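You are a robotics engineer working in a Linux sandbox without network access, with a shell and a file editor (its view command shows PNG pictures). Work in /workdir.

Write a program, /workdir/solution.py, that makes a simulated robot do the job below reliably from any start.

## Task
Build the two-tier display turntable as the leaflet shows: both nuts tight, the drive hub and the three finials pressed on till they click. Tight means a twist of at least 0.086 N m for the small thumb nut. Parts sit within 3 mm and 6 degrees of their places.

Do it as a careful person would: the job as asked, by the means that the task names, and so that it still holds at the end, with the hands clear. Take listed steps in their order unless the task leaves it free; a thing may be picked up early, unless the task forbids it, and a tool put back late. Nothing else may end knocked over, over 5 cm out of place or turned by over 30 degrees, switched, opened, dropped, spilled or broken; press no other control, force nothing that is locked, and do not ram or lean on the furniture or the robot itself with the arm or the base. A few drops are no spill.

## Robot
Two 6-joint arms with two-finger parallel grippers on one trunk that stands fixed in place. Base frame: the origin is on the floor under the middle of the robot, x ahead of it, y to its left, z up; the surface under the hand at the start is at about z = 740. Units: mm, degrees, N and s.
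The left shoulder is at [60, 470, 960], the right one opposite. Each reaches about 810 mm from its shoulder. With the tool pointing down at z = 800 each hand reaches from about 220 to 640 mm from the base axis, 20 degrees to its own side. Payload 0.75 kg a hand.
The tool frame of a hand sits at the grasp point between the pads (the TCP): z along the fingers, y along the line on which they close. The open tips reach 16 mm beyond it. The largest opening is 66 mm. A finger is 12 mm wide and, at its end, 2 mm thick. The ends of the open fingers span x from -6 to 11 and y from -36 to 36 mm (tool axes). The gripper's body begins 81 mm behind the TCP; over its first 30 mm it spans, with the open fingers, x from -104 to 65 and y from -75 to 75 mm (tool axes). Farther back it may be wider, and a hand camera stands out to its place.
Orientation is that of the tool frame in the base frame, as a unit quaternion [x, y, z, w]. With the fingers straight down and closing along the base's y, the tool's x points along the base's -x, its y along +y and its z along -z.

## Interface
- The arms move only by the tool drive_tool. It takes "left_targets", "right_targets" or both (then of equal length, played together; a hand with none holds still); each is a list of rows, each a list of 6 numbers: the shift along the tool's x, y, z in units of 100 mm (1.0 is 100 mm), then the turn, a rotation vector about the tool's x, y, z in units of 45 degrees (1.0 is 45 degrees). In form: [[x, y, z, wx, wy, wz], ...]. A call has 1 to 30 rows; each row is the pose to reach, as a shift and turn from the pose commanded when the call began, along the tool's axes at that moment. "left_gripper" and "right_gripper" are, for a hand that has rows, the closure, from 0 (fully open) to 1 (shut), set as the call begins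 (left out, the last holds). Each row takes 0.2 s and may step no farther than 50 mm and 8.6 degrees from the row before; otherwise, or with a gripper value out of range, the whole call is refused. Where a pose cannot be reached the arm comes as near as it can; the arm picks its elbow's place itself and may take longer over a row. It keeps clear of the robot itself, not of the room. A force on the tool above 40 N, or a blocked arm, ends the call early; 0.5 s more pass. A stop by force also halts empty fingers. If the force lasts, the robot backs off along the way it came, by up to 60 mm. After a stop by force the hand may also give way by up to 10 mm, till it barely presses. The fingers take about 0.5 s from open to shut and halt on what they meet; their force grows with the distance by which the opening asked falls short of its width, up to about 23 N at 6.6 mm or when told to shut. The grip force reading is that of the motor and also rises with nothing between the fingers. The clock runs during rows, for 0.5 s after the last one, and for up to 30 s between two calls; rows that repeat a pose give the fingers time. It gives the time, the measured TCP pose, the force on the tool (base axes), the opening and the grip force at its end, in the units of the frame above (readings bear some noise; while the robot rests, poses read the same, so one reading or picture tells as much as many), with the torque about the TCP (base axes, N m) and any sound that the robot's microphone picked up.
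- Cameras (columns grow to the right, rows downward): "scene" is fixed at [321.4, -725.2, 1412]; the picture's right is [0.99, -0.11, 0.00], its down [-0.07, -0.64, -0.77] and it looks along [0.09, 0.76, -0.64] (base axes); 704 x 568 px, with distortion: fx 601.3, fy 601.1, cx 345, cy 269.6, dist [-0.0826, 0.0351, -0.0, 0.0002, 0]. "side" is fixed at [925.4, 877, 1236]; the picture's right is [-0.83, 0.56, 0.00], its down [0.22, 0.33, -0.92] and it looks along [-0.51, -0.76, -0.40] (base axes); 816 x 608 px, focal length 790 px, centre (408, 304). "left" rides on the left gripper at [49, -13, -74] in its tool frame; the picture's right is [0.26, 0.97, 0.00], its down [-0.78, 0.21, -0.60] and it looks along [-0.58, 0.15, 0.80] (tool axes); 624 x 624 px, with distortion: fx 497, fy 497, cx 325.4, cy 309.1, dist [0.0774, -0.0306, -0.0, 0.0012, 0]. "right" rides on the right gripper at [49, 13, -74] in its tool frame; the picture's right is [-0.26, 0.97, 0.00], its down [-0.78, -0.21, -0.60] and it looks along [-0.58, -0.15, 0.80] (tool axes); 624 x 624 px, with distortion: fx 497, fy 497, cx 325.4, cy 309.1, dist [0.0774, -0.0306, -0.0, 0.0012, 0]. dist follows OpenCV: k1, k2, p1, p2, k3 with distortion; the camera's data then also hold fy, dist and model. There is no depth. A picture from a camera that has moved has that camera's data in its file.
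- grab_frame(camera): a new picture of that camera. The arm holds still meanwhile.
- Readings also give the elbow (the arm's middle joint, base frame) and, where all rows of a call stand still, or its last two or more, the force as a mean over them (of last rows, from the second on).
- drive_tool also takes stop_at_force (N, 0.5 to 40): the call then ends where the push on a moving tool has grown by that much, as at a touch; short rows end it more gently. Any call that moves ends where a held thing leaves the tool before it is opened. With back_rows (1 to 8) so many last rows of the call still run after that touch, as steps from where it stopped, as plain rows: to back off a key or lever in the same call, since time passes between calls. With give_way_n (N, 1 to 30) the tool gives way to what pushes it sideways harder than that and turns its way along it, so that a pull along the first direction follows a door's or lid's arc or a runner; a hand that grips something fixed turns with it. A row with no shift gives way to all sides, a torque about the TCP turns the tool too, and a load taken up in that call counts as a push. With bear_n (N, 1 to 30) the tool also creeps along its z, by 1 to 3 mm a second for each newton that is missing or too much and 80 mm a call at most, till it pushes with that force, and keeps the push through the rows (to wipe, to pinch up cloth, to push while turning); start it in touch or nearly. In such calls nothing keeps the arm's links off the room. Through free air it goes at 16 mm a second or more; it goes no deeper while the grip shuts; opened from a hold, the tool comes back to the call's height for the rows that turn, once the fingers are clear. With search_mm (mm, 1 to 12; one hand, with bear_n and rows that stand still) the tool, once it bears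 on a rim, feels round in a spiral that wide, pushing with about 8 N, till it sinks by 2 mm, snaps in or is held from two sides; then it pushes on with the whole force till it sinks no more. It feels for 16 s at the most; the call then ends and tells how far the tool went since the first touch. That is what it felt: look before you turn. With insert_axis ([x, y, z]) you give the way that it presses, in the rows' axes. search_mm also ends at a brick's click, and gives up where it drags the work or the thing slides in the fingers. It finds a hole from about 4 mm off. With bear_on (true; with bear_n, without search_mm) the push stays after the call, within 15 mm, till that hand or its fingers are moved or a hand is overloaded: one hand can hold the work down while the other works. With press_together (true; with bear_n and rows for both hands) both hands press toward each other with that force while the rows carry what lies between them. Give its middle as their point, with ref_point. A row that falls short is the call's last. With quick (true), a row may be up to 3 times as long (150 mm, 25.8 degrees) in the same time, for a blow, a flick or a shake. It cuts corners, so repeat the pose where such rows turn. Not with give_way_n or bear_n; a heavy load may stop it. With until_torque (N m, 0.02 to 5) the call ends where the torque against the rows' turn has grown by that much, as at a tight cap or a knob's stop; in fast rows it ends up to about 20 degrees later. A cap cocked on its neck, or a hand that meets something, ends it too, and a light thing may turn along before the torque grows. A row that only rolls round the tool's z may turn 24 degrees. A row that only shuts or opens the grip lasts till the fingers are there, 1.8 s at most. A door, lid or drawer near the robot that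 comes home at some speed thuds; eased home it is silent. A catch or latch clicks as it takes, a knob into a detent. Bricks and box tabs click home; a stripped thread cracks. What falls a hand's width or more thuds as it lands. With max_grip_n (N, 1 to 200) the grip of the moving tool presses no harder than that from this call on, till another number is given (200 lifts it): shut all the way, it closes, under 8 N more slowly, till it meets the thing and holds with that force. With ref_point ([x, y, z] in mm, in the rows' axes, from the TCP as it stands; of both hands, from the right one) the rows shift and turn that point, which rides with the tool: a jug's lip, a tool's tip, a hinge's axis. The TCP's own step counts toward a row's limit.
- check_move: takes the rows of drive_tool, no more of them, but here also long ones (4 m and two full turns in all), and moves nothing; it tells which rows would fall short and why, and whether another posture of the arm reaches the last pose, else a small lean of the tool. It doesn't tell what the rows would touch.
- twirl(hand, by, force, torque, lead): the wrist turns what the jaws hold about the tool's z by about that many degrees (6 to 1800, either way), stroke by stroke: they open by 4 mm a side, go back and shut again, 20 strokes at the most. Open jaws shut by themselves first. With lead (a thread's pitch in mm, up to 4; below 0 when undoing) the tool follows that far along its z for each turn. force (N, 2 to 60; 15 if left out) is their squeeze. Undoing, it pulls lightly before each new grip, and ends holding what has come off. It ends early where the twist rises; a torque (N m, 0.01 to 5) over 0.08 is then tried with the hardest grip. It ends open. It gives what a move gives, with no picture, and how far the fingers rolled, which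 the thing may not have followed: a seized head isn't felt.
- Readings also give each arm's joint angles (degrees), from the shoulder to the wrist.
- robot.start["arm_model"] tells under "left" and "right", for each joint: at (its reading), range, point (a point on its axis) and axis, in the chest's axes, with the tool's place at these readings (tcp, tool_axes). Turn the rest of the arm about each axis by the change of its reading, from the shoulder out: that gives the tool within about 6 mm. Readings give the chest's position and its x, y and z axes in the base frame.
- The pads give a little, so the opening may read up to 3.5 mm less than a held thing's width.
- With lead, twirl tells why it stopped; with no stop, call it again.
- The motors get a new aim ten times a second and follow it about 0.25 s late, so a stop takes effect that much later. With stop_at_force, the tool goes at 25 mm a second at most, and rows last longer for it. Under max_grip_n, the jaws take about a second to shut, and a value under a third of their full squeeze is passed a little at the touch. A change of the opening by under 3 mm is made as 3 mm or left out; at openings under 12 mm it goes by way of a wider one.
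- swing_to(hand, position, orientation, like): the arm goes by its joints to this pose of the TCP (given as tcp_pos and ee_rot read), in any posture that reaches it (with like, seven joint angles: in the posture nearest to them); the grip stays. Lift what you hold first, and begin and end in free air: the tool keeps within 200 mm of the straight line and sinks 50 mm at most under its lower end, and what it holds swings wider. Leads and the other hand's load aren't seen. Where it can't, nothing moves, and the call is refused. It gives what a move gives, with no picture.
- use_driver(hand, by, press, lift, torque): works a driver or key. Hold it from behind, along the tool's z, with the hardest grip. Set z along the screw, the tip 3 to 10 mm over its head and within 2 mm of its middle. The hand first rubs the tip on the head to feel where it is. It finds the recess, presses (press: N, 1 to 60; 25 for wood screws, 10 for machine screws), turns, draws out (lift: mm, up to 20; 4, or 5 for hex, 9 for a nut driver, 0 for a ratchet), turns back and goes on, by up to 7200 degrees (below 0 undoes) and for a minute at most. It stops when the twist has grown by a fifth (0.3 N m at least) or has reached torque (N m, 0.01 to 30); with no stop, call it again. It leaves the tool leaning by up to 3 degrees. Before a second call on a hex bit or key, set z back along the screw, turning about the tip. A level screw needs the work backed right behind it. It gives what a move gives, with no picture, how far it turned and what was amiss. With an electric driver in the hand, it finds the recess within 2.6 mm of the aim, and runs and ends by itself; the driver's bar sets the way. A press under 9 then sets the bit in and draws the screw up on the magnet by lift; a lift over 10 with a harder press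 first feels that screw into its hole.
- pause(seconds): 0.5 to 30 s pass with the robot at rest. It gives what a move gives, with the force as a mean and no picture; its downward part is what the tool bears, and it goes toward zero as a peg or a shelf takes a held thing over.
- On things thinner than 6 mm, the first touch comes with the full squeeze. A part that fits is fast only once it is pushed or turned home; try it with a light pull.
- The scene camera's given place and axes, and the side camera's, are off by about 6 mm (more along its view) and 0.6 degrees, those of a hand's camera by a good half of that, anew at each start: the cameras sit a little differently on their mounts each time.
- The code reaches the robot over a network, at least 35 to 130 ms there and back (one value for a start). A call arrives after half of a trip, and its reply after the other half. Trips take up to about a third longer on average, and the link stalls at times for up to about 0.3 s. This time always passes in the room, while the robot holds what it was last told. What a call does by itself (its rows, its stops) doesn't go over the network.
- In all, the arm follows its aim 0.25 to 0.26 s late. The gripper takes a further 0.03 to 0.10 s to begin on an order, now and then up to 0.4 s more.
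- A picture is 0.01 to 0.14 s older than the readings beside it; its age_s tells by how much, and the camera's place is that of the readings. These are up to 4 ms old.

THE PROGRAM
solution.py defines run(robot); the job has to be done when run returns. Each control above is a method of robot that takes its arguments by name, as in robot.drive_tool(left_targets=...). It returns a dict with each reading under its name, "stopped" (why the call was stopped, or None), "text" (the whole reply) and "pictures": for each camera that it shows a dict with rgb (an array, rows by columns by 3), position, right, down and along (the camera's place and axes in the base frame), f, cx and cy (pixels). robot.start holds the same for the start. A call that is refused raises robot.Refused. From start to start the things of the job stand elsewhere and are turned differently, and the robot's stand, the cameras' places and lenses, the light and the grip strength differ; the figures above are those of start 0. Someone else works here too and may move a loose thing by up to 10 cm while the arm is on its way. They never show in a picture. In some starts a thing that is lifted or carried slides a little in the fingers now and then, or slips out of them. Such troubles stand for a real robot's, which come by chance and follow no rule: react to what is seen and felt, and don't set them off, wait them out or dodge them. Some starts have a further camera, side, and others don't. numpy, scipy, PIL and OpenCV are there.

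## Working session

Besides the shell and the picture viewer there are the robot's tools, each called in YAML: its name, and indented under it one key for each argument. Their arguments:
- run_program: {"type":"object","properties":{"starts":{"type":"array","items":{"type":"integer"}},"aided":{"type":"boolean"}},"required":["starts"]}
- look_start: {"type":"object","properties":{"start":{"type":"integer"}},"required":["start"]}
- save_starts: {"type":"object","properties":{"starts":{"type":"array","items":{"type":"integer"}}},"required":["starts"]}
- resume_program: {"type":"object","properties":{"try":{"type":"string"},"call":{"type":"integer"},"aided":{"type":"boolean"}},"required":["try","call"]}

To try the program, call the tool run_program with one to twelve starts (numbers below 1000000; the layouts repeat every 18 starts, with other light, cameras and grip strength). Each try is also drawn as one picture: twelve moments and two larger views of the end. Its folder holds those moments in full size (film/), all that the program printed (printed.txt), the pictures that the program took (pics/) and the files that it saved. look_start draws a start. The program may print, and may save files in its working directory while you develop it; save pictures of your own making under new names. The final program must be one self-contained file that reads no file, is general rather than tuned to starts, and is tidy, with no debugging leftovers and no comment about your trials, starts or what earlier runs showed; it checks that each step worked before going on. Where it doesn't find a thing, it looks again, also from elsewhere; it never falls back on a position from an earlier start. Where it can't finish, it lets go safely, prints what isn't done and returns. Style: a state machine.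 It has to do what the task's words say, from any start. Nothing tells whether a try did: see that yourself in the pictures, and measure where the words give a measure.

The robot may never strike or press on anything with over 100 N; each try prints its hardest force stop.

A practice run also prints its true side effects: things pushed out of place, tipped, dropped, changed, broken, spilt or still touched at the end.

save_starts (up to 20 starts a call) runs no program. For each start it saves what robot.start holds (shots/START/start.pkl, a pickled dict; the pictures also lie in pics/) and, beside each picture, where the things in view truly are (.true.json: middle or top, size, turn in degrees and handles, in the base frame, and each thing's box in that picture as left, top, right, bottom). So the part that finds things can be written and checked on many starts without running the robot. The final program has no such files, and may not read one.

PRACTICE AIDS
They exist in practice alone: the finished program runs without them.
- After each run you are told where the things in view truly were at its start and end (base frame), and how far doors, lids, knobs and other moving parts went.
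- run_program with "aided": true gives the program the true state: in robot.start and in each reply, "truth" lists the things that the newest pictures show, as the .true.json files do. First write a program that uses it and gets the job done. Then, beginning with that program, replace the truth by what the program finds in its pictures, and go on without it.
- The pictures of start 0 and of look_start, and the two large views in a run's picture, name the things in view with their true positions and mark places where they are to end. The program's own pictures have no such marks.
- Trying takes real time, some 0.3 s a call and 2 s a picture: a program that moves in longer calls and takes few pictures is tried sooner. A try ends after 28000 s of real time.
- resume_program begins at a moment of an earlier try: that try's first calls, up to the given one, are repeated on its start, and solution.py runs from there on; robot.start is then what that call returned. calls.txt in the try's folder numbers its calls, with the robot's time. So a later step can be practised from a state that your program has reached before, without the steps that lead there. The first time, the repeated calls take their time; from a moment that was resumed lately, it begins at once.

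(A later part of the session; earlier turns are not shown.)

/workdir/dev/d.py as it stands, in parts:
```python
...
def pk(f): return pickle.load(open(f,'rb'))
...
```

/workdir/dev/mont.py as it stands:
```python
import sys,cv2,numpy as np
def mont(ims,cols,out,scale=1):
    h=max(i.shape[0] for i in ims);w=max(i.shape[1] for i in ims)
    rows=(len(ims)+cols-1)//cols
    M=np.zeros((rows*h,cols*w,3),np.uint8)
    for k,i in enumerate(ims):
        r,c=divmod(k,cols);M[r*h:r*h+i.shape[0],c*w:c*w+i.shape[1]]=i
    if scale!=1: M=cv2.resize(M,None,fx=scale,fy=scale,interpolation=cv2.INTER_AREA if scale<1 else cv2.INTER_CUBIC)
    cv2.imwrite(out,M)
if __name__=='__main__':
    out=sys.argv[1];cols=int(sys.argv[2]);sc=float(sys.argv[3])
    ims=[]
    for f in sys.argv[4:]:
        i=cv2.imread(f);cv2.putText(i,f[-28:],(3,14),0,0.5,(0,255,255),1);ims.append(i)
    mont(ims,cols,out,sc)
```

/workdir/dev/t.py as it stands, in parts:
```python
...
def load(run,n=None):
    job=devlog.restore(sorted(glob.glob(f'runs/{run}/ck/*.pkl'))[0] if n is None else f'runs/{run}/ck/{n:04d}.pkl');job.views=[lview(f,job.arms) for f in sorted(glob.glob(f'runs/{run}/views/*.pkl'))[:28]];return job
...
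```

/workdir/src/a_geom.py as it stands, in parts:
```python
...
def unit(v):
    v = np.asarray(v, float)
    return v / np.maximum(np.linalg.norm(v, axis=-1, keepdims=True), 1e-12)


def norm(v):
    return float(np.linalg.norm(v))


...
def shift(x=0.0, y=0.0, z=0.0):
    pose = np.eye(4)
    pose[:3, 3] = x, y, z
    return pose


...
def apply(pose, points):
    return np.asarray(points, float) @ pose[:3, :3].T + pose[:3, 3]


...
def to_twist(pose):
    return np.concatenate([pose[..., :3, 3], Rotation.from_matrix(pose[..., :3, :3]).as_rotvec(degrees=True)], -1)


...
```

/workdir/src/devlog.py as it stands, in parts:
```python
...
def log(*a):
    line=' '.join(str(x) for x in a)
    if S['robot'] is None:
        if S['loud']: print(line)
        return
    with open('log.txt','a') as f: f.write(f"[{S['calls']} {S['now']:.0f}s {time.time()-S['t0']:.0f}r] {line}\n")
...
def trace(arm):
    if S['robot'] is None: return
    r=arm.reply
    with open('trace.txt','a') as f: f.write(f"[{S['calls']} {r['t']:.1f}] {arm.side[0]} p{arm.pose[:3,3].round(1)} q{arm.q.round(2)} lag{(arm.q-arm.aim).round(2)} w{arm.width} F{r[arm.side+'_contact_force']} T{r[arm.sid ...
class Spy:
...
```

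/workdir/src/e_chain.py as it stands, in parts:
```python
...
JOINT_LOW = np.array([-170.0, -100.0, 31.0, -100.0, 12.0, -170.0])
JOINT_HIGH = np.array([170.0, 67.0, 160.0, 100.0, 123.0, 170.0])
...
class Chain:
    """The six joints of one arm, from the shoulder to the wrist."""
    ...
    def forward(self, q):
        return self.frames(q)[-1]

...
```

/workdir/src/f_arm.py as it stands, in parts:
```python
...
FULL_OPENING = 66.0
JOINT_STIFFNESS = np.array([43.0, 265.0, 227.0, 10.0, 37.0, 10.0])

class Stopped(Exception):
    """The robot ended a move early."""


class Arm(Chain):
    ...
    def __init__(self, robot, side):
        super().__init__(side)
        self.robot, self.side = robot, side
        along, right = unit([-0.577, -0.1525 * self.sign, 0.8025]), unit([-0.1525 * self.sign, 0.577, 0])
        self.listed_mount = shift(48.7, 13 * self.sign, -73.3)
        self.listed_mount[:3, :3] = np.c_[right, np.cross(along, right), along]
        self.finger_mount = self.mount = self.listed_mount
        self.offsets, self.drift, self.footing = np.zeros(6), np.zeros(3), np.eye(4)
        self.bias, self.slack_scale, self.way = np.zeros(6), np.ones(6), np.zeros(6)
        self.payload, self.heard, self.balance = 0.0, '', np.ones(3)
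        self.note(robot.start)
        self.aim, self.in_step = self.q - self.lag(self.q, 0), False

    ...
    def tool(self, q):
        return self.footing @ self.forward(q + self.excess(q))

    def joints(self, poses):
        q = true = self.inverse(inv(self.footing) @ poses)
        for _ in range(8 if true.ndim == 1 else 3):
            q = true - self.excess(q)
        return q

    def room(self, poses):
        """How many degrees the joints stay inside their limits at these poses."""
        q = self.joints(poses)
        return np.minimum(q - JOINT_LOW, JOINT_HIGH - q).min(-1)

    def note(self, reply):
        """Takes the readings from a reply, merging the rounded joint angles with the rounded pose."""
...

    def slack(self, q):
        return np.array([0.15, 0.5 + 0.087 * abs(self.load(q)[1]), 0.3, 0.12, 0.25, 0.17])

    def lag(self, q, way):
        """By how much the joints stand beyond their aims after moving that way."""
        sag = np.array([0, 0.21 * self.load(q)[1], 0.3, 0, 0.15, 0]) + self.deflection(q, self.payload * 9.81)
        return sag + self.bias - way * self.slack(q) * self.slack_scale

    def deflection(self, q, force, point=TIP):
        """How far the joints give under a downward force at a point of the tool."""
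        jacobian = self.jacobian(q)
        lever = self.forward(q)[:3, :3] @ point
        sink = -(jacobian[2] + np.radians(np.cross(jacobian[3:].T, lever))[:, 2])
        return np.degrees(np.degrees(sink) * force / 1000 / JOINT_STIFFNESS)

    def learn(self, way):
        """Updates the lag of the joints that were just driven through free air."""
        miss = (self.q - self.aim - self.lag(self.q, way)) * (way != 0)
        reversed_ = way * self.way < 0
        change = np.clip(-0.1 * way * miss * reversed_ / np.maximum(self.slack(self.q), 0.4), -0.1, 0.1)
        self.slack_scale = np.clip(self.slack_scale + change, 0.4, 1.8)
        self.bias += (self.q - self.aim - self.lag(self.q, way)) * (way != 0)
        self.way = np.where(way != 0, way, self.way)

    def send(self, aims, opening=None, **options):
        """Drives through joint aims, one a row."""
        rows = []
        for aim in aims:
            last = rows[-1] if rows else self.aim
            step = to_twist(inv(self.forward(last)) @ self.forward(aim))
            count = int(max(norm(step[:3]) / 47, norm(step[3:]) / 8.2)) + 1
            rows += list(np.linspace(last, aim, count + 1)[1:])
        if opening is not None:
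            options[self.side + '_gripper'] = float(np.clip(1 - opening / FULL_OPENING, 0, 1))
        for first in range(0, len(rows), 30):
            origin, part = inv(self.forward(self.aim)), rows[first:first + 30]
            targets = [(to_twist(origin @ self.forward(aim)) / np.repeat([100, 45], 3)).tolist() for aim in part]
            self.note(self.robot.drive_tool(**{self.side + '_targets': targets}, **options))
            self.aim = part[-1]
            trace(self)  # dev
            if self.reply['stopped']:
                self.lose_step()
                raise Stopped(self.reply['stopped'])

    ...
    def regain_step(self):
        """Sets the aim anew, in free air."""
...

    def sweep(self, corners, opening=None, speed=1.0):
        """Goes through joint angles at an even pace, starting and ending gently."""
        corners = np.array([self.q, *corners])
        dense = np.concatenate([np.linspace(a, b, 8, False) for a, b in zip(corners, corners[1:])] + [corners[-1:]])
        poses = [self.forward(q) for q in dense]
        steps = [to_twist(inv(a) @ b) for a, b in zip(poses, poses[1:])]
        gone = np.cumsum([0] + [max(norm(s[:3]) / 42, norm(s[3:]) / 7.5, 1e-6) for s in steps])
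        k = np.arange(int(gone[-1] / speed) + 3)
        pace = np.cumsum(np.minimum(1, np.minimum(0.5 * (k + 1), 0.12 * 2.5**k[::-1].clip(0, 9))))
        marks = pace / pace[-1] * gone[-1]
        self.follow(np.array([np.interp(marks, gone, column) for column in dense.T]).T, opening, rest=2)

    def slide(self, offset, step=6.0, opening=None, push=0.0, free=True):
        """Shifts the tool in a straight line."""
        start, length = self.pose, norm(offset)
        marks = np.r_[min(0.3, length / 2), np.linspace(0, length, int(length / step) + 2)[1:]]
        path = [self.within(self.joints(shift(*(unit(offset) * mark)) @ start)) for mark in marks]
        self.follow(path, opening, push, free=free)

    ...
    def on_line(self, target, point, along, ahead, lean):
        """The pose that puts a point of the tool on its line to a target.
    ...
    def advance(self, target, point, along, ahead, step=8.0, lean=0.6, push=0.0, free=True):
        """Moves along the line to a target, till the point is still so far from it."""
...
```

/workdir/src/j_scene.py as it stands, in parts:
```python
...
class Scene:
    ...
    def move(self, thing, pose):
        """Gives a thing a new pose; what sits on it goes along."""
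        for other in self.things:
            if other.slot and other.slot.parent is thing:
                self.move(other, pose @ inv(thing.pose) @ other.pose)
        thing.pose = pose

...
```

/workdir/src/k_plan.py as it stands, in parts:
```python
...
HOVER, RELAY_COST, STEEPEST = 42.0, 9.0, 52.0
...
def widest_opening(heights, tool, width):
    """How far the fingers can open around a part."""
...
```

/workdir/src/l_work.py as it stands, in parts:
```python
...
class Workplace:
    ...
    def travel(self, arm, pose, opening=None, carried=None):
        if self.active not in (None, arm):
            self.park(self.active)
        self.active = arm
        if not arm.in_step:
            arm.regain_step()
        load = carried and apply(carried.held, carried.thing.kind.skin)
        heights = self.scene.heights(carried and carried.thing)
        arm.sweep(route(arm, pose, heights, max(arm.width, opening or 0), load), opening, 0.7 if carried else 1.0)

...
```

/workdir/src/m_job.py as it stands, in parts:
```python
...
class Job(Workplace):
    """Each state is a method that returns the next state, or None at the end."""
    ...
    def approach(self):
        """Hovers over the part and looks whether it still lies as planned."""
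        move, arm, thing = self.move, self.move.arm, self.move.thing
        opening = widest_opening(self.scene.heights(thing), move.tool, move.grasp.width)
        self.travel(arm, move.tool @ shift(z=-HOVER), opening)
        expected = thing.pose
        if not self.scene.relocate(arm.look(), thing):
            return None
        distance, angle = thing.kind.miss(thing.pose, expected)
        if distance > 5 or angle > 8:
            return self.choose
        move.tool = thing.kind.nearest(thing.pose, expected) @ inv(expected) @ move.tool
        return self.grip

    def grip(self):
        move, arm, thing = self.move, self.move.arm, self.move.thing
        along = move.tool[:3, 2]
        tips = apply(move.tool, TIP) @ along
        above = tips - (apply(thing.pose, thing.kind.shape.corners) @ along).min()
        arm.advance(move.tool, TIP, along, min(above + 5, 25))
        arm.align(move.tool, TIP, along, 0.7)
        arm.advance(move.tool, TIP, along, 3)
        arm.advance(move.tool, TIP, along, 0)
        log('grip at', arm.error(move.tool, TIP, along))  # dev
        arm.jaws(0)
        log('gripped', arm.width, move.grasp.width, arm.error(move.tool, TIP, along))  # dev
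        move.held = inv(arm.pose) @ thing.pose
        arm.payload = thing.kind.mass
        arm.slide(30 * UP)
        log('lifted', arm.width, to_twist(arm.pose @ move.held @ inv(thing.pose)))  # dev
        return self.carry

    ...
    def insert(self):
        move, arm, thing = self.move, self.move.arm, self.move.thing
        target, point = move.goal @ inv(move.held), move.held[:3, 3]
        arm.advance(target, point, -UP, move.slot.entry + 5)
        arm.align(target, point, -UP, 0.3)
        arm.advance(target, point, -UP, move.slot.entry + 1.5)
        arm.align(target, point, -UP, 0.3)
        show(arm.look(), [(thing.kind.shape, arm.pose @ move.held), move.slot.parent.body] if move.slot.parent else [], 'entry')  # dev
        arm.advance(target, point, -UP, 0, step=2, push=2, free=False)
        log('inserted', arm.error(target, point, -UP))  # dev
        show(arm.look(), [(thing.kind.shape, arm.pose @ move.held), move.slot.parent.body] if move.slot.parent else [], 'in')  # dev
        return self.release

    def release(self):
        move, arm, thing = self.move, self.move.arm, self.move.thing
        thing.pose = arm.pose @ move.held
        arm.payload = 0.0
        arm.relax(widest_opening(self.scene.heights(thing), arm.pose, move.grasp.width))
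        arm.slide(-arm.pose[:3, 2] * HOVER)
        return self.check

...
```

```bash
cd /workdir; python - <<'EOF'
s=open('src/f_arm.py').read()
i=s.index("    def slack(self, q):")
s=s[:i]+'''    def lag(self, q, way):
        """By how much the joints stand beyond their aims after moving that way (0: midway in their slack)."""
        weight = self.load(q)[1]
        sag = np.array([0, 0.21 * weight, 0.25, 0, 0.15, 0]) + self.deflection(q, self.payload * 9.81)
        slack = np.array([0.16, 0.5 + 0.087 * abs(weight), 0.3, 0.15, 0.3, 0.17])
        return sag + self.bias.mean(0) - way * (slack + (self.bias[0] - self.bias[1]) / 2)

    def deflection(self, q, force, point=TIP):
        """How far the joints give under a downward force at a point of the tool."""
        jacobian = self.jacobian(q)
        lever = self.forward(q)[:3, :3] @ point
        sink = -(jacobian[2] + np.radians(np.cross(jacobian[3:].T, lever))[:, 2])
        return np.degrees(np.degrees(sink) * force / 1000 / JOINT_STIFFNESS)

    def learn(self, before):
        """Updates the lag of the joints that have just moved through free air."""
        way = np.sign(self.q - before) * (np.abs(self.q - before) > 0.12)
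        miss = np.clip(self.q - self.aim - self.lag(self.q, way), -1, 1)
        self.bias += miss * np.array([way != 0, way != 0]) * np.where([way < 0, way > 0], LEARNING, 0.3 * LEARNING)

    def take(self, reply, aim):
        before = self.q
        self.note(reply)
        self.aim, self.way = aim, np.where(np.abs(self.q - before) > 0.12, np.sign(self.q - before), self.way)
        trace(self)  # dev
        if reply['stopped']:
            self.aim = self.q
            raise Stopped(reply['stopped'])

    def send(self, aims, opening=None, **options):
        """Drives through joint aims, one a row. The tool strays from them by a millimetre or two."""
        rows = []
        for aim in aims:
            last = rows[-1] if rows else self.aim
            step = to_twist(inv(self.forward(last)) @ self.forward(aim))
            count = int(max(norm(step[:3]) / 47, norm(step[3:]) / 8.2)) + 1
            rows += list(np.linspace(last, aim, count + 1)[1:])
        if opening is not None:
            options[self.side + '_gripper'] = float(np.clip(1 - opening / FULL_OPENING, 0, 1))
        for first in range(0, len(rows), 30):
            origin, part = inv(self.forward(self.aim)), rows[first:first + 30]
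            targets = [(to_twist(origin @ self.forward(aim)) / np.repeat([100, 45], 3)).tolist() for aim in part]
            self.take(self.robot.drive_tool(**{self.side + '_targets': targets}, **options), part[-1])

    def set_aim(self, aim):
        """Gives the joints a nearby aim, which they then have exactly."""
        pose = self.forward(aim)
        try:
            self.take(self.robot.swing_to(hand=self.side, position=pose[:3, 3].tolist(),
                                          orientation=Rotation.from_matrix(pose[:3, :3]).as_quat().tolist(),
                                          like=np.insert(aim, 2, 0).tolist()), aim)
        except self.robot.Refused:
            self.send([aim])

    def step(self, q):
        """A short and exact move through free air."""
        before = self.q
        way = np.where(np.abs(q - before) > DEAD_BAND, np.sign(q - before), 0.5 * self.way)
        self.set_aim(q - self.lag(q, way))
        self.learn(before)

    def follow(self, path, opening=None, push=0.0, rest=1):
        """Drives through joint angles, one a row, taking up the slack and adding a downward push."""
        aims, last = [], self.q
        for k, q in enumerate(path):
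            way = np.sign(q - last) * (np.abs(q - last) > 0.02 / np.sqrt(len(path)))
            aims.append(q - self.lag(q, way) + self.deflection(q, push * (k + 1) / len(path)))
            last = q
        self.send(aims + aims[-1:] * rest, opening)

'''+s[s.index("    def sweep("):]
s=s.replace("self.bias, self.slack_scale, self.way = np.zeros(6), np.ones(6), np.zeros(6)","self.bias, self.way = np.zeros((2, 6)), np.zeros(6)")
s=s.replace("self.aim, self.in_step = self.q - self.lag(self.q, 0), False","self.aim = self.q")
s=s.replace("\n\n\nclass Stopped","\nDEAD_BAND = np.array([0.02, 0.03, 0.04, 0.04, 0.04, 0.1])\nLEARNING = 0.5\n\n\nclass Stopped")
open('src/f_arm.py','w').write(s)
s=open('src/l_work.py').read()
s=s.replace('''        if not arm.in_step:
            arm.regain_step()
''','''        if arm.aim is arm.q:
            arm.set_aim(arm.q - arm.lag(arm.q, 0))
''')
open('src/l_work.py','w').write(s)
EOF
cat > solution.py <<'EOF'
import os,sys
os.environ['OMP_NUM_THREADS']=os.environ['OPENBLAS_NUM_THREADS']='1'
sys.path.insert(0,'/workdir/src')
import devlog,m_job,pickle
from m_job import *
def run(robot):
    job=Job(devlog.Spy(robot));a=job.arms[0];rng=np.random.default_rng(1);out=[];rec=[]
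    P=np.array([2.6,0,30.])
    def go(T,h,lean):
        b=a.q;a.step(a.joints(a.on_line(T,P,-UP,h,lean)));rec.append(np.r_[b,a.aim,a.q])
        e=apply(a.pose,P)-apply(T,P)-h*UP;r=unit((T[:3,3]-a.shoulder)*[1,1,0]);return [e@r,e@np.cross(UP,r),e[2]]
    for n in range(24):
        while True:
            T=shift(rng.uniform(330,560),rng.uniform(60,400),900)@rz(rng.uniform(-180,180))@ry(rng.choice([0,0,15,-15]))@TOOL_DOWN
            if a.room(T)>6 and a.room(shift(z=40)@T)>2 and abs(a.joints(T)[5])<120: break
        job.travel(a,shift(z=30)@T);E=[]
        for h in (20,10,2): E.append(go(T,h,0))
        mode=n%3
        for k in range(4):
            now=apply(a.pose,P)[2]-apply(T,P)[2]
            E.append(go(T,now,0.8) if mode==0 else go(T,now,0) if mode==1 else go(T,now-2,0))
        out.append(E)
    pickle.dump((np.array(out),np.array(rec)),open('out.pkl','wb'))
EOF
```

```text
(no output)
```

run_program:
  starts: [1,8]

```text
start 1: the program ran to its end; ended at 237 s after 194 calls; force stops 0; side effects: none; picture: runs/018_start1/film.png
truly, at the start (base frame, mm): green gear motor middle [310.0, 14.0, 767.0], turned 179.0 degrees; roller bracket middle [357.0, 77.0, 766.0], turned 162.0 degrees; orange roller middle [365.0, -65.0, 762.0], turned 6.0 degrees; roller bracket middle [295.0, 329.0, 766.0], turned -164.0 degrees; orange roller middle [365.0, -123.0, 762.0], turned 6.0 degrees; roller bracket middle [296.0, 425.0, 766.0], turned -82.0 degrees; orange roller middle [365.0, -181.0, 762.0], turned 6.0 degrees; roller bracket middle [344.0, 252.0, 766.0], turned -143.0 degrees; orange roller middle [365.0, -239.0, 762.0], turned 6.0 degrees; black platter middle [517.0, 432.0, 767.0], turned -13.0 degrees; pillar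 middle [505.0, -60.0, 788.0], turned -90.0 degrees; pillar middle [505.0, -110.0, 788.0], turned -90.0 degrees; pillar middle [505.0, -160.0, 788.0], turned -90.0 degrees; white upper tier middle [595.0, -220.0, 771.0], turned -90.0 degrees; small thumb nut middle [436.0, -326.0, 755.0], turned -45.0 degrees; small thumb nut middle [543.0, -317.0, 755.0], turned -23.0 degrees
truly, at the end (base frame, mm): green gear motor middle [310.0, 14.0, 767.0], turned 179.0 degrees; roller bracket middle [357.0, 77.0, 766.0], turned 162.0 degrees; orange roller middle [365.0, -65.0, 762.0], turned 6.0 degrees; roller bracket middle [295.0, 329.0, 766.0], turned -164.0 degrees; orange roller middle [365.0, -123.0, 762.0], turned 6.0 degrees; roller bracket middle [296.0, 425.0, 766.0], turned -82.0 degrees; orange roller middle [365.0, -181.0, 762.0], turned 6.0 degrees; roller bracket middle [344.0, 252.0, 766.0], turned -143.0 degrees; orange roller middle [365.0, -239.0, 762.0], turned 6.0 degrees; black platter middle [517.0, 432.0, 767.0], turned -13.0 degrees; pillar middle [505.0, -60.0, 788.0], turned -90.0 degrees; pillar middle [505.0, -110.0, 788.0], turned -90.0 degrees; pillar middle [505.0, -160.0, 788.0], turned -90.0 degrees; white upper tier middle [595.0, -220.0, 771.0], turned -90.0 degrees; small thumb nut middle [436.0, -326.0, 755.0], turned -45.0 degrees; small thumb nut middle [543.0, -317.0, 755.0], turned -23.0 degrees

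start 8: the program ran to its end; ended at 228 s after 200 calls; force stops 0; side effects: none; picture: runs/018_start8/film.png
truly, at the start (base frame, mm): green gear motor middle [590.0, 114.0, 767.0], turned -90.0 degrees; roller bracket middle [619.0, 384.0, 766.0], turned 107.0 degrees; orange roller middle [365.0, 135.0, 762.0], turned -170.0 degrees; roller bracket middle [364.0, 335.0, 766.0], turned 81.0 degrees; orange roller middle [365.0, 77.0, 762.0], turned -170.0 degrees; roller bracket middle [372.0, 516.0, 766.0], turned -170.0 degrees; orange roller middle [365.0, 19.0, 762.0], turned -170.0 degrees; roller bracket middle [352.0, 573.0, 766.0], turned -54.0 degrees; orange roller middle [365.0, -39.0, 762.0], turned -170.0 degrees; black platter middle [499.0, 676.0, 765.0], turned 98.0 degrees; pillar middle [505.0, 140.0, 788.0], turned -90.0 degrees; pillar middle [505.0, 90.0, 788.0], turned -90.0 degrees; pillar middle [505.0, 40.0, 788.0], turned -90.0 degrees; white upper tier middle [595.0, -20.0, 771.0], turned -90.0 degrees; small thumb nut middle [297.0, 305.0, 755.0], turned -16.0 degrees; small thumb nut middle [366.0, 178.0, 755.0], turned -127.0 degrees
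truly, at the end (base frame, mm): green gear motor middle [590.0, 114.0, 767.0], turned -90.0 degrees; roller bracket middle [619.0, 384.0, 766.0], turned 107.0 degrees; orange roller middle [365.0, 135.0, 762.0], turned -170.0 degrees; roller bracket middle [364.0, 335.0, 766.0], turned 81.0 degrees; orange roller middle [365.0, 77.0, 762.0], turned -170.0 degrees; roller bracket middle [372.0, 516.0, 766.0], turned -170.0 degrees; orange roller middle [365.0, 19.0, 762.0], turned -170.0 degrees; roller bracket middle [352.0, 573.0, 766.0], turned -54.0 degrees; orange roller middle [365.0, -39.0, 762.0], turned -170.0 degrees; black platter middle [499.0, 676.0, 765.0], turned 98.0 degrees; pillar middle [505.0, 140.0, 788.0], turned -90.0 degrees; pillar middle [505.0, 90.0, 788.0], turned -90.0 degrees; pillar middle [505.0, 40.0, 788.0], turned -90.0 degrees; white upper tier middle [595.0, -20.0, 771.0], turned -90.0 degrees; small thumb nut middle [297.0, 305.0, 755.0], turned -16.0 degrees; small thumb nut middle [366.0, 178.0, 755.0], turned -127.0 degrees
```

```bash
cd /workdir; cat > dev/n3.py <<'EOF'
import pickle,sys,glob,numpy as np
np.set_printoptions(suppress=True,linewidth=250,precision=2)
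for f in sorted(glob.glob(f'runs/{sys.argv[1]}_*/out.pkl')):
    E,R=pickle.load(open(f,'rb'));print(f)
    rms=lambda x:np.sqrt((x**2).mean(0)).T
    print('descent',*rms(E[:,:3]),'mean',*E[:,:3].mean(0).T)
    for m in range(3): print('mode',m,*rms(E[m::3,3:]))
EOF
python dev/n3.py 018; cat runs/018_*/log.txt | cut -c1-200 | head
```

```text
runs/018_start1/out.pkl
descent [0.6  0.37 0.54] [0.51 0.54 0.39] [1.26 0.92 0.74] mean [ 0.3  -0.    0.12] [0.21 0.05 0.13] [0.93 0.4  0.3 ]
mode 0 [0.77 0.47 0.42 0.4 ] [0.24 0.25 0.28 0.28] [0.61 0.49 0.04 0.04]
mode 1 [0.45 0.7  0.43 0.34] [0.24 0.34 0.48 0.35] [1.14 0.52 0.33 0.34]
mode 2 [0.62 0.5  0.34 0.59] [0.53 0.41 0.54 0.4 ] [0.77 0.26 0.51 0.78]
runs/018_start8/out.pkl
descent [2.55 1.31 1.21] [4.09 4.05 3.89] [3.04 4.12 5.54] mean [-1.36 -0.26 -0.02] [0.34 0.22 0.14] [-0.67  0.91  1.47]
mode 0 [1.77 2.09 2.07 2.18] [1.91 2.05 2.07 1.9 ] [1.16 1.62 1.17 0.86]
mode 1 [1.71 1.96 2.39 2.62] [3.48 3.45 3.41 3.54] [1.61 1.64 2.18 2.07]
mode 2 [2.76 2.25 1.43 1.7 ] [5.25 5.44 6.18 6.11] [5.42 6.63 6.95 2.39]
[42 55s 36r] REFUSED swing_to it found no way there; nothing moved
[43 56s 37r] REPLY drive_tool None ['left hand out of reach, approached as far as the arm can: row 1 (row 1: the arm would meet the other arm; short by 14.0 mm and 0.0 degrees)']
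[43 56s 37r] REFUSED swing_to it found no way there; nothing moved
[44 56s 37r] REPLY drive_tool None ['left hand out of reach, approached as far as the arm can: row 1 (row 1: the arm would meet the other arm; short by 10.0 mm and 0.0 degrees)']
[44 56s 37r] REFUSED swing_to it found no way there; nothing moved
[45 57s 38r] REPLY drive_tool None ['left hand out of reach, approached as far as the arm can: row 1 (row 1: the arm would meet the other arm; short by 8.0 mm and 0.0 degrees)']
[45 57s 38r] REFUSED swing_to it found no way there; nothing moved
[46 58s 39r] REFUSED swing_to it found no way there; nothing moved
[47 59s 39r] REFUSED swing_to it found no way there; nothing moved
```

```bash
cd /workdir; export OMP_NUM_THREADS=1 OPENBLAS_NUM_THREADS=1; cat > dev/n4.py <<'EOF'
from t import *
c=Chain('left')
for f in sorted(glob.glob(f'runs/018_*/out.pkl')):
    E,R=pk(f);ok=np.abs(E).max((1,2))<4;print(f,ok.sum())
    rms=lambda x:np.sqrt((x**2).mean(0)).T
    print('descent',*rms(E[ok,:3]))
    for m in range(3): print('mode',m,*rms(E[m::3][ok[m::3],3:]))
    R=R[np.repeat(ok,7)];b,aim,q=R[:,:6],R[:,6:12],R[:,12:];L=np.array([c.load(x) for x in q])
    for j in range(6):
        for w in (-1,1):
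            m=(q[:,j]-b[:,j])*w>0.12
            if m.sum()<6: continue
            y=(q-aim)[m,j];big=np.abs(q-b)[m,j]>0.5
            A=np.c_[np.ones(m.sum()),L[m,j]] if j in(1,2,3,4) else np.ones((m.sum(),1));x=np.linalg.lstsq(A,y,rcond=None)[0];r=y-A@x
            print(j,w,m.sum(),x.round(3),'load',L[m,j].mean().round(2),'sd',r.std().round(2),'big',big.sum(),r[big].mean().round(2) if big.any() else '',r[big].std().round(2) if big.any() else '')
EOF
python dev/n4.py
```

```text
runs/018_start1/out.pkl 24
descent [0.6  0.37 0.54] [0.51 0.54 0.39] [1.26 0.92 0.74]
mode 0 [0.77 0.47 0.42 0.4 ] [0.24 0.25 0.28 0.28] [0.61 0.49 0.04 0.04]
mode 1 [0.45 0.7  0.43 0.34] [0.24 0.34 0.48 0.35] [1.14 0.52 0.33 0.34]
mode 2 [0.62 0.5  0.34 0.59] [0.53 0.41 0.54 0.4 ] [0.77 0.26 0.51 0.78]
0 1 7 [-0.06] load 0.0 sd 0.06 big 0  
1 1 87 [-0.27  0.08] load 6.48 sd 0.14 big 55 -0.02 0.11
2 1 99 [-0.7   0.17] load 3.36 sd 0.17 big 70 0.01 0.18
3 -1 19 [-0.02  0.81] load 0.04 sd 0.1 big 1 0.06 0.0
3 1 19 [-0.03  0.62] load -0.08 sd 0.12 big 0  
4 -1 115 [0.3  0.27] load -0.01 sd 0.2 big 80 0.01 0.2
5 -1 26 [0.07] load 0.0 sd 0.15 big 6 -0.01 0.17
5 1 20 [-0.02] load -0.0 sd 0.19 big 5 0.01 0.21
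runs/018_start8/out.pkl 17
descent [2.2  0.56 0.4 ] [1.43 1.42 1.55] [1.83 0.72 0.42]
mode 0 [1.68 2.23 2.21 2.33] [0.66 0.64 0.7  0.51] [1.2  1.17 0.59 0.2 ]
mode 1 [1.17 0.63 1.21 1.31] [1.54 1.47 1.39 1.41] [1.1  1.13 1.94 2.09]
mode 2 [1.45 1.12 0.56 0.45] [1.37 1.48 1.66 1.86] [1.77 0.77 0.22 0.64]
1 1 67 [-0.27  0.08] load 6.3 sd 0.11 big 36 -0.0 0.1
2 1 77 [-0.21  0.  ] load 3.34 sd 0.15 big 36 -0.02 0.17
3 -1 14 [0.09 0.33] load 0.02 sd 0.16 big 1 -0.17 0.0
3 1 16 [-0.04  1.87] load -0.1 sd 0.12 big 1 0.18 0.0
4 -1 93 [ 0.33 -0.03] load -0.03 sd 0.18 big 59 0.0 0.19
5 -1 22 [0.1] load -0.0 sd 0.23 big 7 0.09 0.24
5 1 10 [-0.14] load 0.0 sd 0.21 big 2 0.11 0.19
```

```bash
cd /workdir; python - <<'EOF'
s=open('src/f_arm.py').read()
i=s.index("    def learn(self, before):")
s=s[:i]+'''    def take(self, reply, aim):
        self.note(reply)
        self.aim = aim
        trace(self)  # dev
        if reply['stopped']:
            self.aim = self.q
            raise Stopped(reply['stopped'])

    def send(self, aims, opening=None, **options):
        """Drives through joint aims, one a row. The tool strays from them by a millimetre or two."""
        rows = []
        for aim in aims:
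            last = rows[-1] if rows else self.aim
            step = to_twist(inv(self.forward(last)) @ self.forward(aim))
            count = int(max(norm(step[:3]) / 47, norm(step[3:]) / 8.2)) + 1
            rows += list(np.linspace(last, aim, count + 1)[1:])
        if opening is not None:
            options[self.side + '_gripper'] = float(np.clip(1 - opening / FULL_OPENING, 0, 1))
        for first in range(0, len(rows), 30):
            origin, part = inv(self.forward(self.aim)), rows[first:first + 30]
            targets = [(to_twist(origin @ self.forward(aim)) / np.repeat([100, 45], 3)).tolist() for aim in part]
            self.take(self.robot.drive_tool(**{self.side + '_targets': targets}, **options), part[-1])

    def set_aim(self, aim):
        """Gives the joints a nearby aim, which they then have exactly."""
        pose = self.forward(aim)
        try:
            self.take(self.robot.swing_to(hand=self.side, position=pose[:3, 3].tolist(),
                                          orientation=Rotation.from_matrix(pose[:3, :3]).as_quat().tolist(),
                                          like=np.insert(aim, 2, 0).tolist()), aim)
        except self.robot.Refused:
            self.send([aim])

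    def reach(self, pose):
        return np.clip(self.joints(pose), JOINT_LOW - 1, JOINT_HIGH + 1)

    def step(self, pose, free=True):
        """A short and exact move. In free air it also shows how the joints lag."""
        q = self.reach(pose)
        way = np.sign(q - self.q) * (np.abs(q - self.q) > DEAD_BAND)
        if way[1] * self.way[1] < 0:
            self.set_aim(self.q - self.lag(self.q, 0.7 * way))
        self.set_aim(q - self.lag(q, np.where(way != 0, way, 0.5 * self.way)))
        self.way = np.where(way != 0, way, self.way)
        if free:
            miss = np.clip(self.q - q, -0.6, 0.6) * (way != 0)
            self.bias += LEARNING * miss * np.where([way < 0, way > 0], 1, 0.3)

    def follow(self, path, opening=None, push=0.0, rest=1):
        """Drives through joint angles, one a row, taking up the slack and adding a downward push."""
        aims, last = [], self.q
        for k, q in enumerate(path):
            way = np.sign(q - last) * (np.abs(q - last) > DEAD_BAND / np.sqrt(len(path)))
            aims.append(q - self.lag(q, way) + self.deflection(q, push * (k + 1) / len(path)))
            self.way, last = np.where(way != 0, way, self.way), q
        self.send(aims + aims[-1:] * rest, opening)

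'''+s[s.index("    def sweep("):s.index("    def slide(")]+'''    def shift_by(self, offset):
        """Moves the tool in a straight line, with care over the first stretch."""
        start = self.pose
        for share in (0.3, 1.0):
            self.step(shift(*(share * offset)) @ start, share == 1)

    def error(self, target, point, along):
        """How far a point of the tool has yet to go along a line, and by how much it is beside it."""
        offset = apply(target, point) - apply(self.pose, point)
        return float(offset @ along), norm(offset - along * (offset @ along))

    def approach(self, target, point, along, stops, tolerance):
        """Steps along the line to a target, halting so far from it; tells whether a point of the tool ends on it."""
        for ahead in stops:
            self.step(shift(*(-ahead * along)) @ target)
            log('   step', round(ahead, 1), np.round(self.error(target, point, along), 2))  # dev
        for _ in range(4):
            ahead, beside = self.error(target, point, along)
            if beside < tolerance:
                return True
            self.step(shift(*(-max(ahead, stops[-1]) * along)) @ target)
            log('   again', np.round(self.error(target, point, along), 2))  # dev
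        return self.error(target, point, along)[1] < 2 * tolerance

    def lower(self, target, push):
        """Moves down to a pose that may be blocked, and ends with a push."""
        drop = self.pose[2, 3] - target[2, 3]
        heights = np.linspace(max(drop - 0.5, 0), 0, int(max(drop, 0) / 3) + 2)
        self.follow([self.reach(shift(z=height) @ target) for height in heights], push=push)

    def jaws(self, opening):
        self.send([self.aim] * 4, opening)

    def relax(self):
        """Takes the push off without moving."""
        self.set_aim(self.q - self.lag(self.q, 0))
'''
s=s.replace("LEARNING = 0.5","LEARNING = np.array([0.6, 0.4, 0.35, 0.35, 0.35, 0.3])")
open('src/f_arm.py','w').write(s)
s=open('src/m_job.py').read()
a=s.index("        arm.advance(move.tool, TIP, along, min(");b=s.index("        log('grip at'")
s=s[:a]+'''        arm.approach(move.tool, TIP, along, (HOVER - 10, min(above + 5, 24)), 1.3)
        arm.step(shift(*(-3 * along)) @ move.tool, False)
        arm.step(move.tool, False)
'''+s[b:]
s=s.replace("arm.slide(30 * UP)","arm.shift_by(30 * UP)")
a=s.index("        arm.advance(target, point, -UP, move.slot.entry + 5)");b=s.index("        log('inserted'")
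s=s[:a]+'''        arm.approach(target, point, -UP, move.slot.entry + np.array([9, 5, 2]), 0.9)
        arm.step(shift(z=max(move.slot.entry - 4, 0)) @ target, False)
        log('entered', np.round(arm.error(target, point, -UP), 2), move.slot.entry - 4)  # dev
        arm.lower(target, 2)
'''+s[b:]
s=s.replace('''        arm.relax(widest_opening(self.scene.heights(thing), arm.pose, move.grasp.width))
        arm.slide(-arm.pose[:3, 2] * HOVER)
''','''        arm.relax()
        arm.jaws(widest_opening(self.scene.heights(thing), arm.pose, move.grasp.width))
        arm.shift_by(-arm.pose[:3, 2] * HOVER)
''')
s=s.replace("log('grip at', arm.error(move.tool, TIP, along))","log('grip at', np.round(arm.error(move.tool, TIP, along), 2))").replace("move.grasp.width, arm.error(move.tool, TIP, along))","move.grasp.width)").replace("log('inserted', arm.error(target, point, -UP))","log('inserted', np.round(arm.error(target, point, -UP), 2))")
s=s.replace("log('lifted', arm.width, to_twist(arm.pose @ move.held @ inv(thing.pose)))","log('lifted', arm.width, (arm.pose @ move.held - thing.pose)[:3, 3])")
open('src/m_job.py','w').write(s)
s=open('src/l_work.py').read()
s=s.replace("            arm.set_aim(arm.q - arm.lag(arm.q, 0))\n","            arm.relax()\n")
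open('src/l_work.py','w').write(s)
EOF
cat > solution.py <<'EOF'
import os,sys
os.environ['OMP_NUM_THREADS']=os.environ['OPENBLAS_NUM_THREADS']='1'
sys.path.insert(0,'/workdir/src')
import devlog,m_job
from m_job import *
def run(robot):
    job=Job(devlog.Spy(robot));job.skip=[NUT,HUB,PLATTER,PILLAR,TIER,FINIAL];state=job.survey
    while state: state=state()
EOF
cat > dev/lg.sh <<'EOF'
#!/bin/bash
# compact log: lg.sh run [pattern]
grep -v "found\|patch\|large\|^ \[\|calibrated" /workdir/runs/$1/log.txt | sed -e 's/ [0-9]*s [0-9]*r\]/]/' -e 's/np.float64//g' -e 's/  */ /g' -e 's/\(\.[0-9][0-9]\)[0-9]*/\1/g' | cut -c1-${W:-150}
EOF
chmod +x dev/lg.sh; cd src; python -c "import m_job"; cd ..; python dev/mont.py dev/v/a.png 4 0.6 runs/014_start5/dbg/*_{entry,in}.jpg; python - <<'EOF'
import glob,subprocess
f=[sorted(glob.glob(f'/workdir/runs/014_start{s}/dbg/*'))[k] for s in (5,8) for k in (1,2,4,6)]
subprocess.run(['python','/workdir/dev/mont.py','/workdir/dev/v/a.png','4','0.72']+f)
EOF
```

```text
(no output)
```

View /workdir/dev/v/a.png

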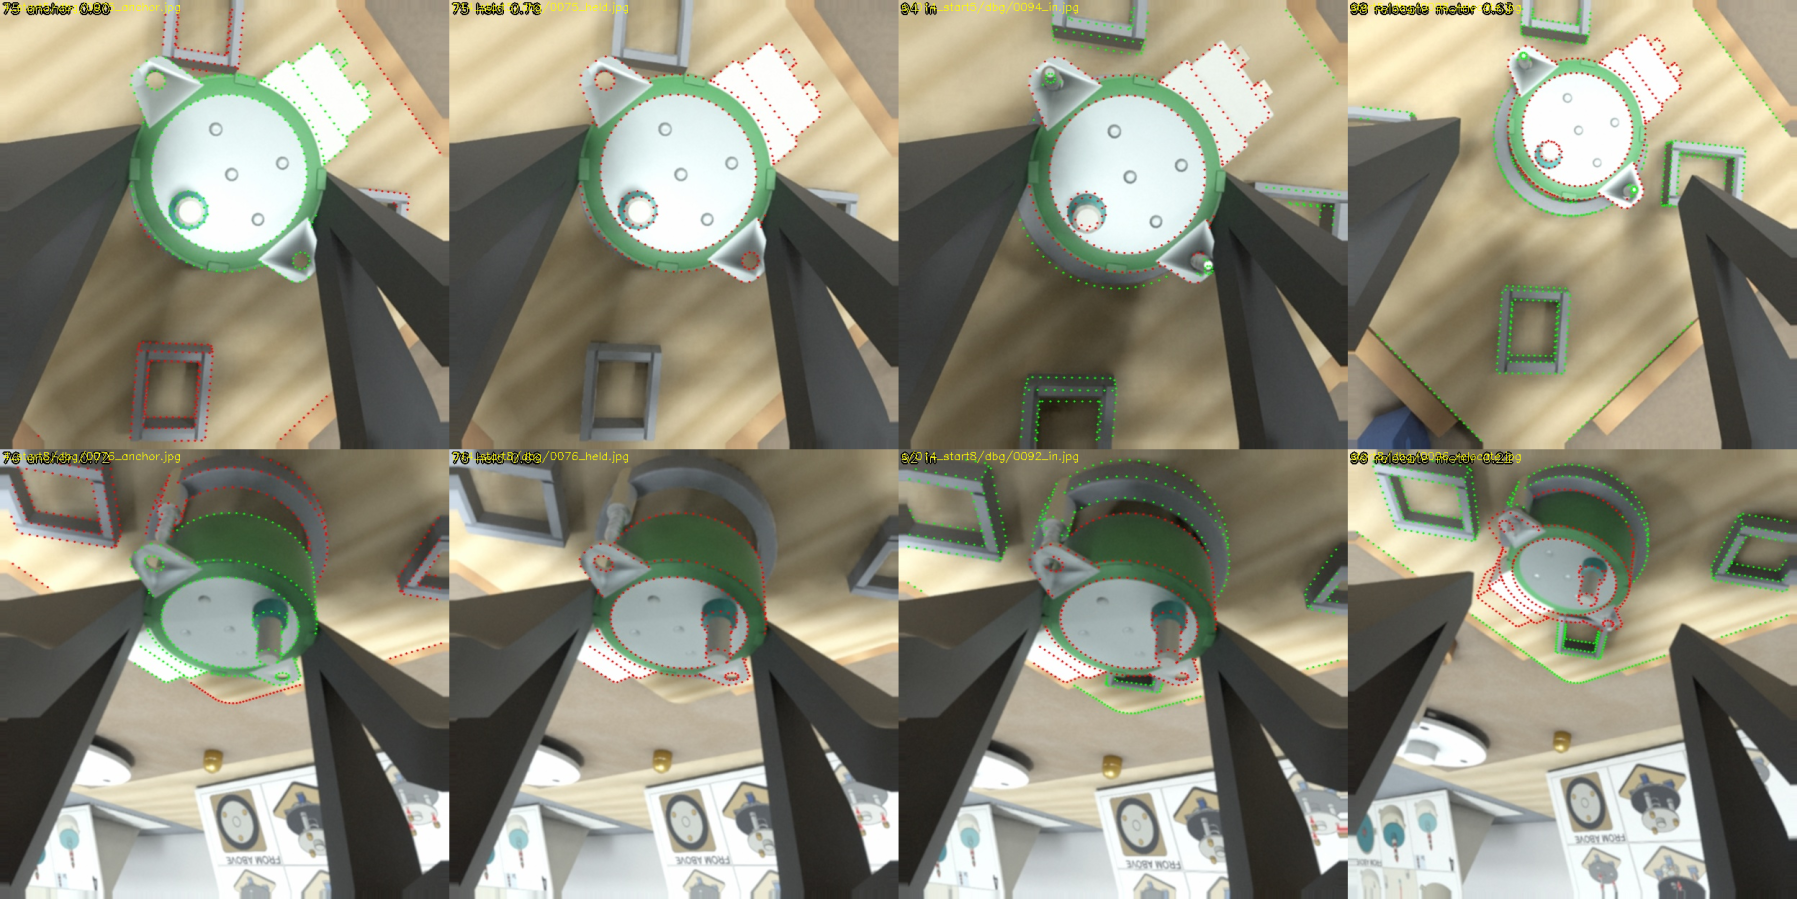

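```bash
cd /workdir && ls && wc -l src/* && cat solution.py && ls runs | tail -20 && ls dev
```

```text
bak
dev
pics
runs
shots
solution.py
src
start0
      0 src/__pycache__
    107 src/a_geom.py
    127 src/b_shape.py
    256 src/c_view.py
    273 src/d_parts.py
     69 src/devlog.py
     72 src/e_chain.py
    207 src/f_arm.py
    138 src/g_world.py
    158 src/h_find.py
    149 src/i_spot.py
    159 src/j_scene.py
    122 src/k_plan.py
     68 src/l_work.py
    151 src/m_job.py
   2056 totalwc: src/__pycache__: Is a directory
```

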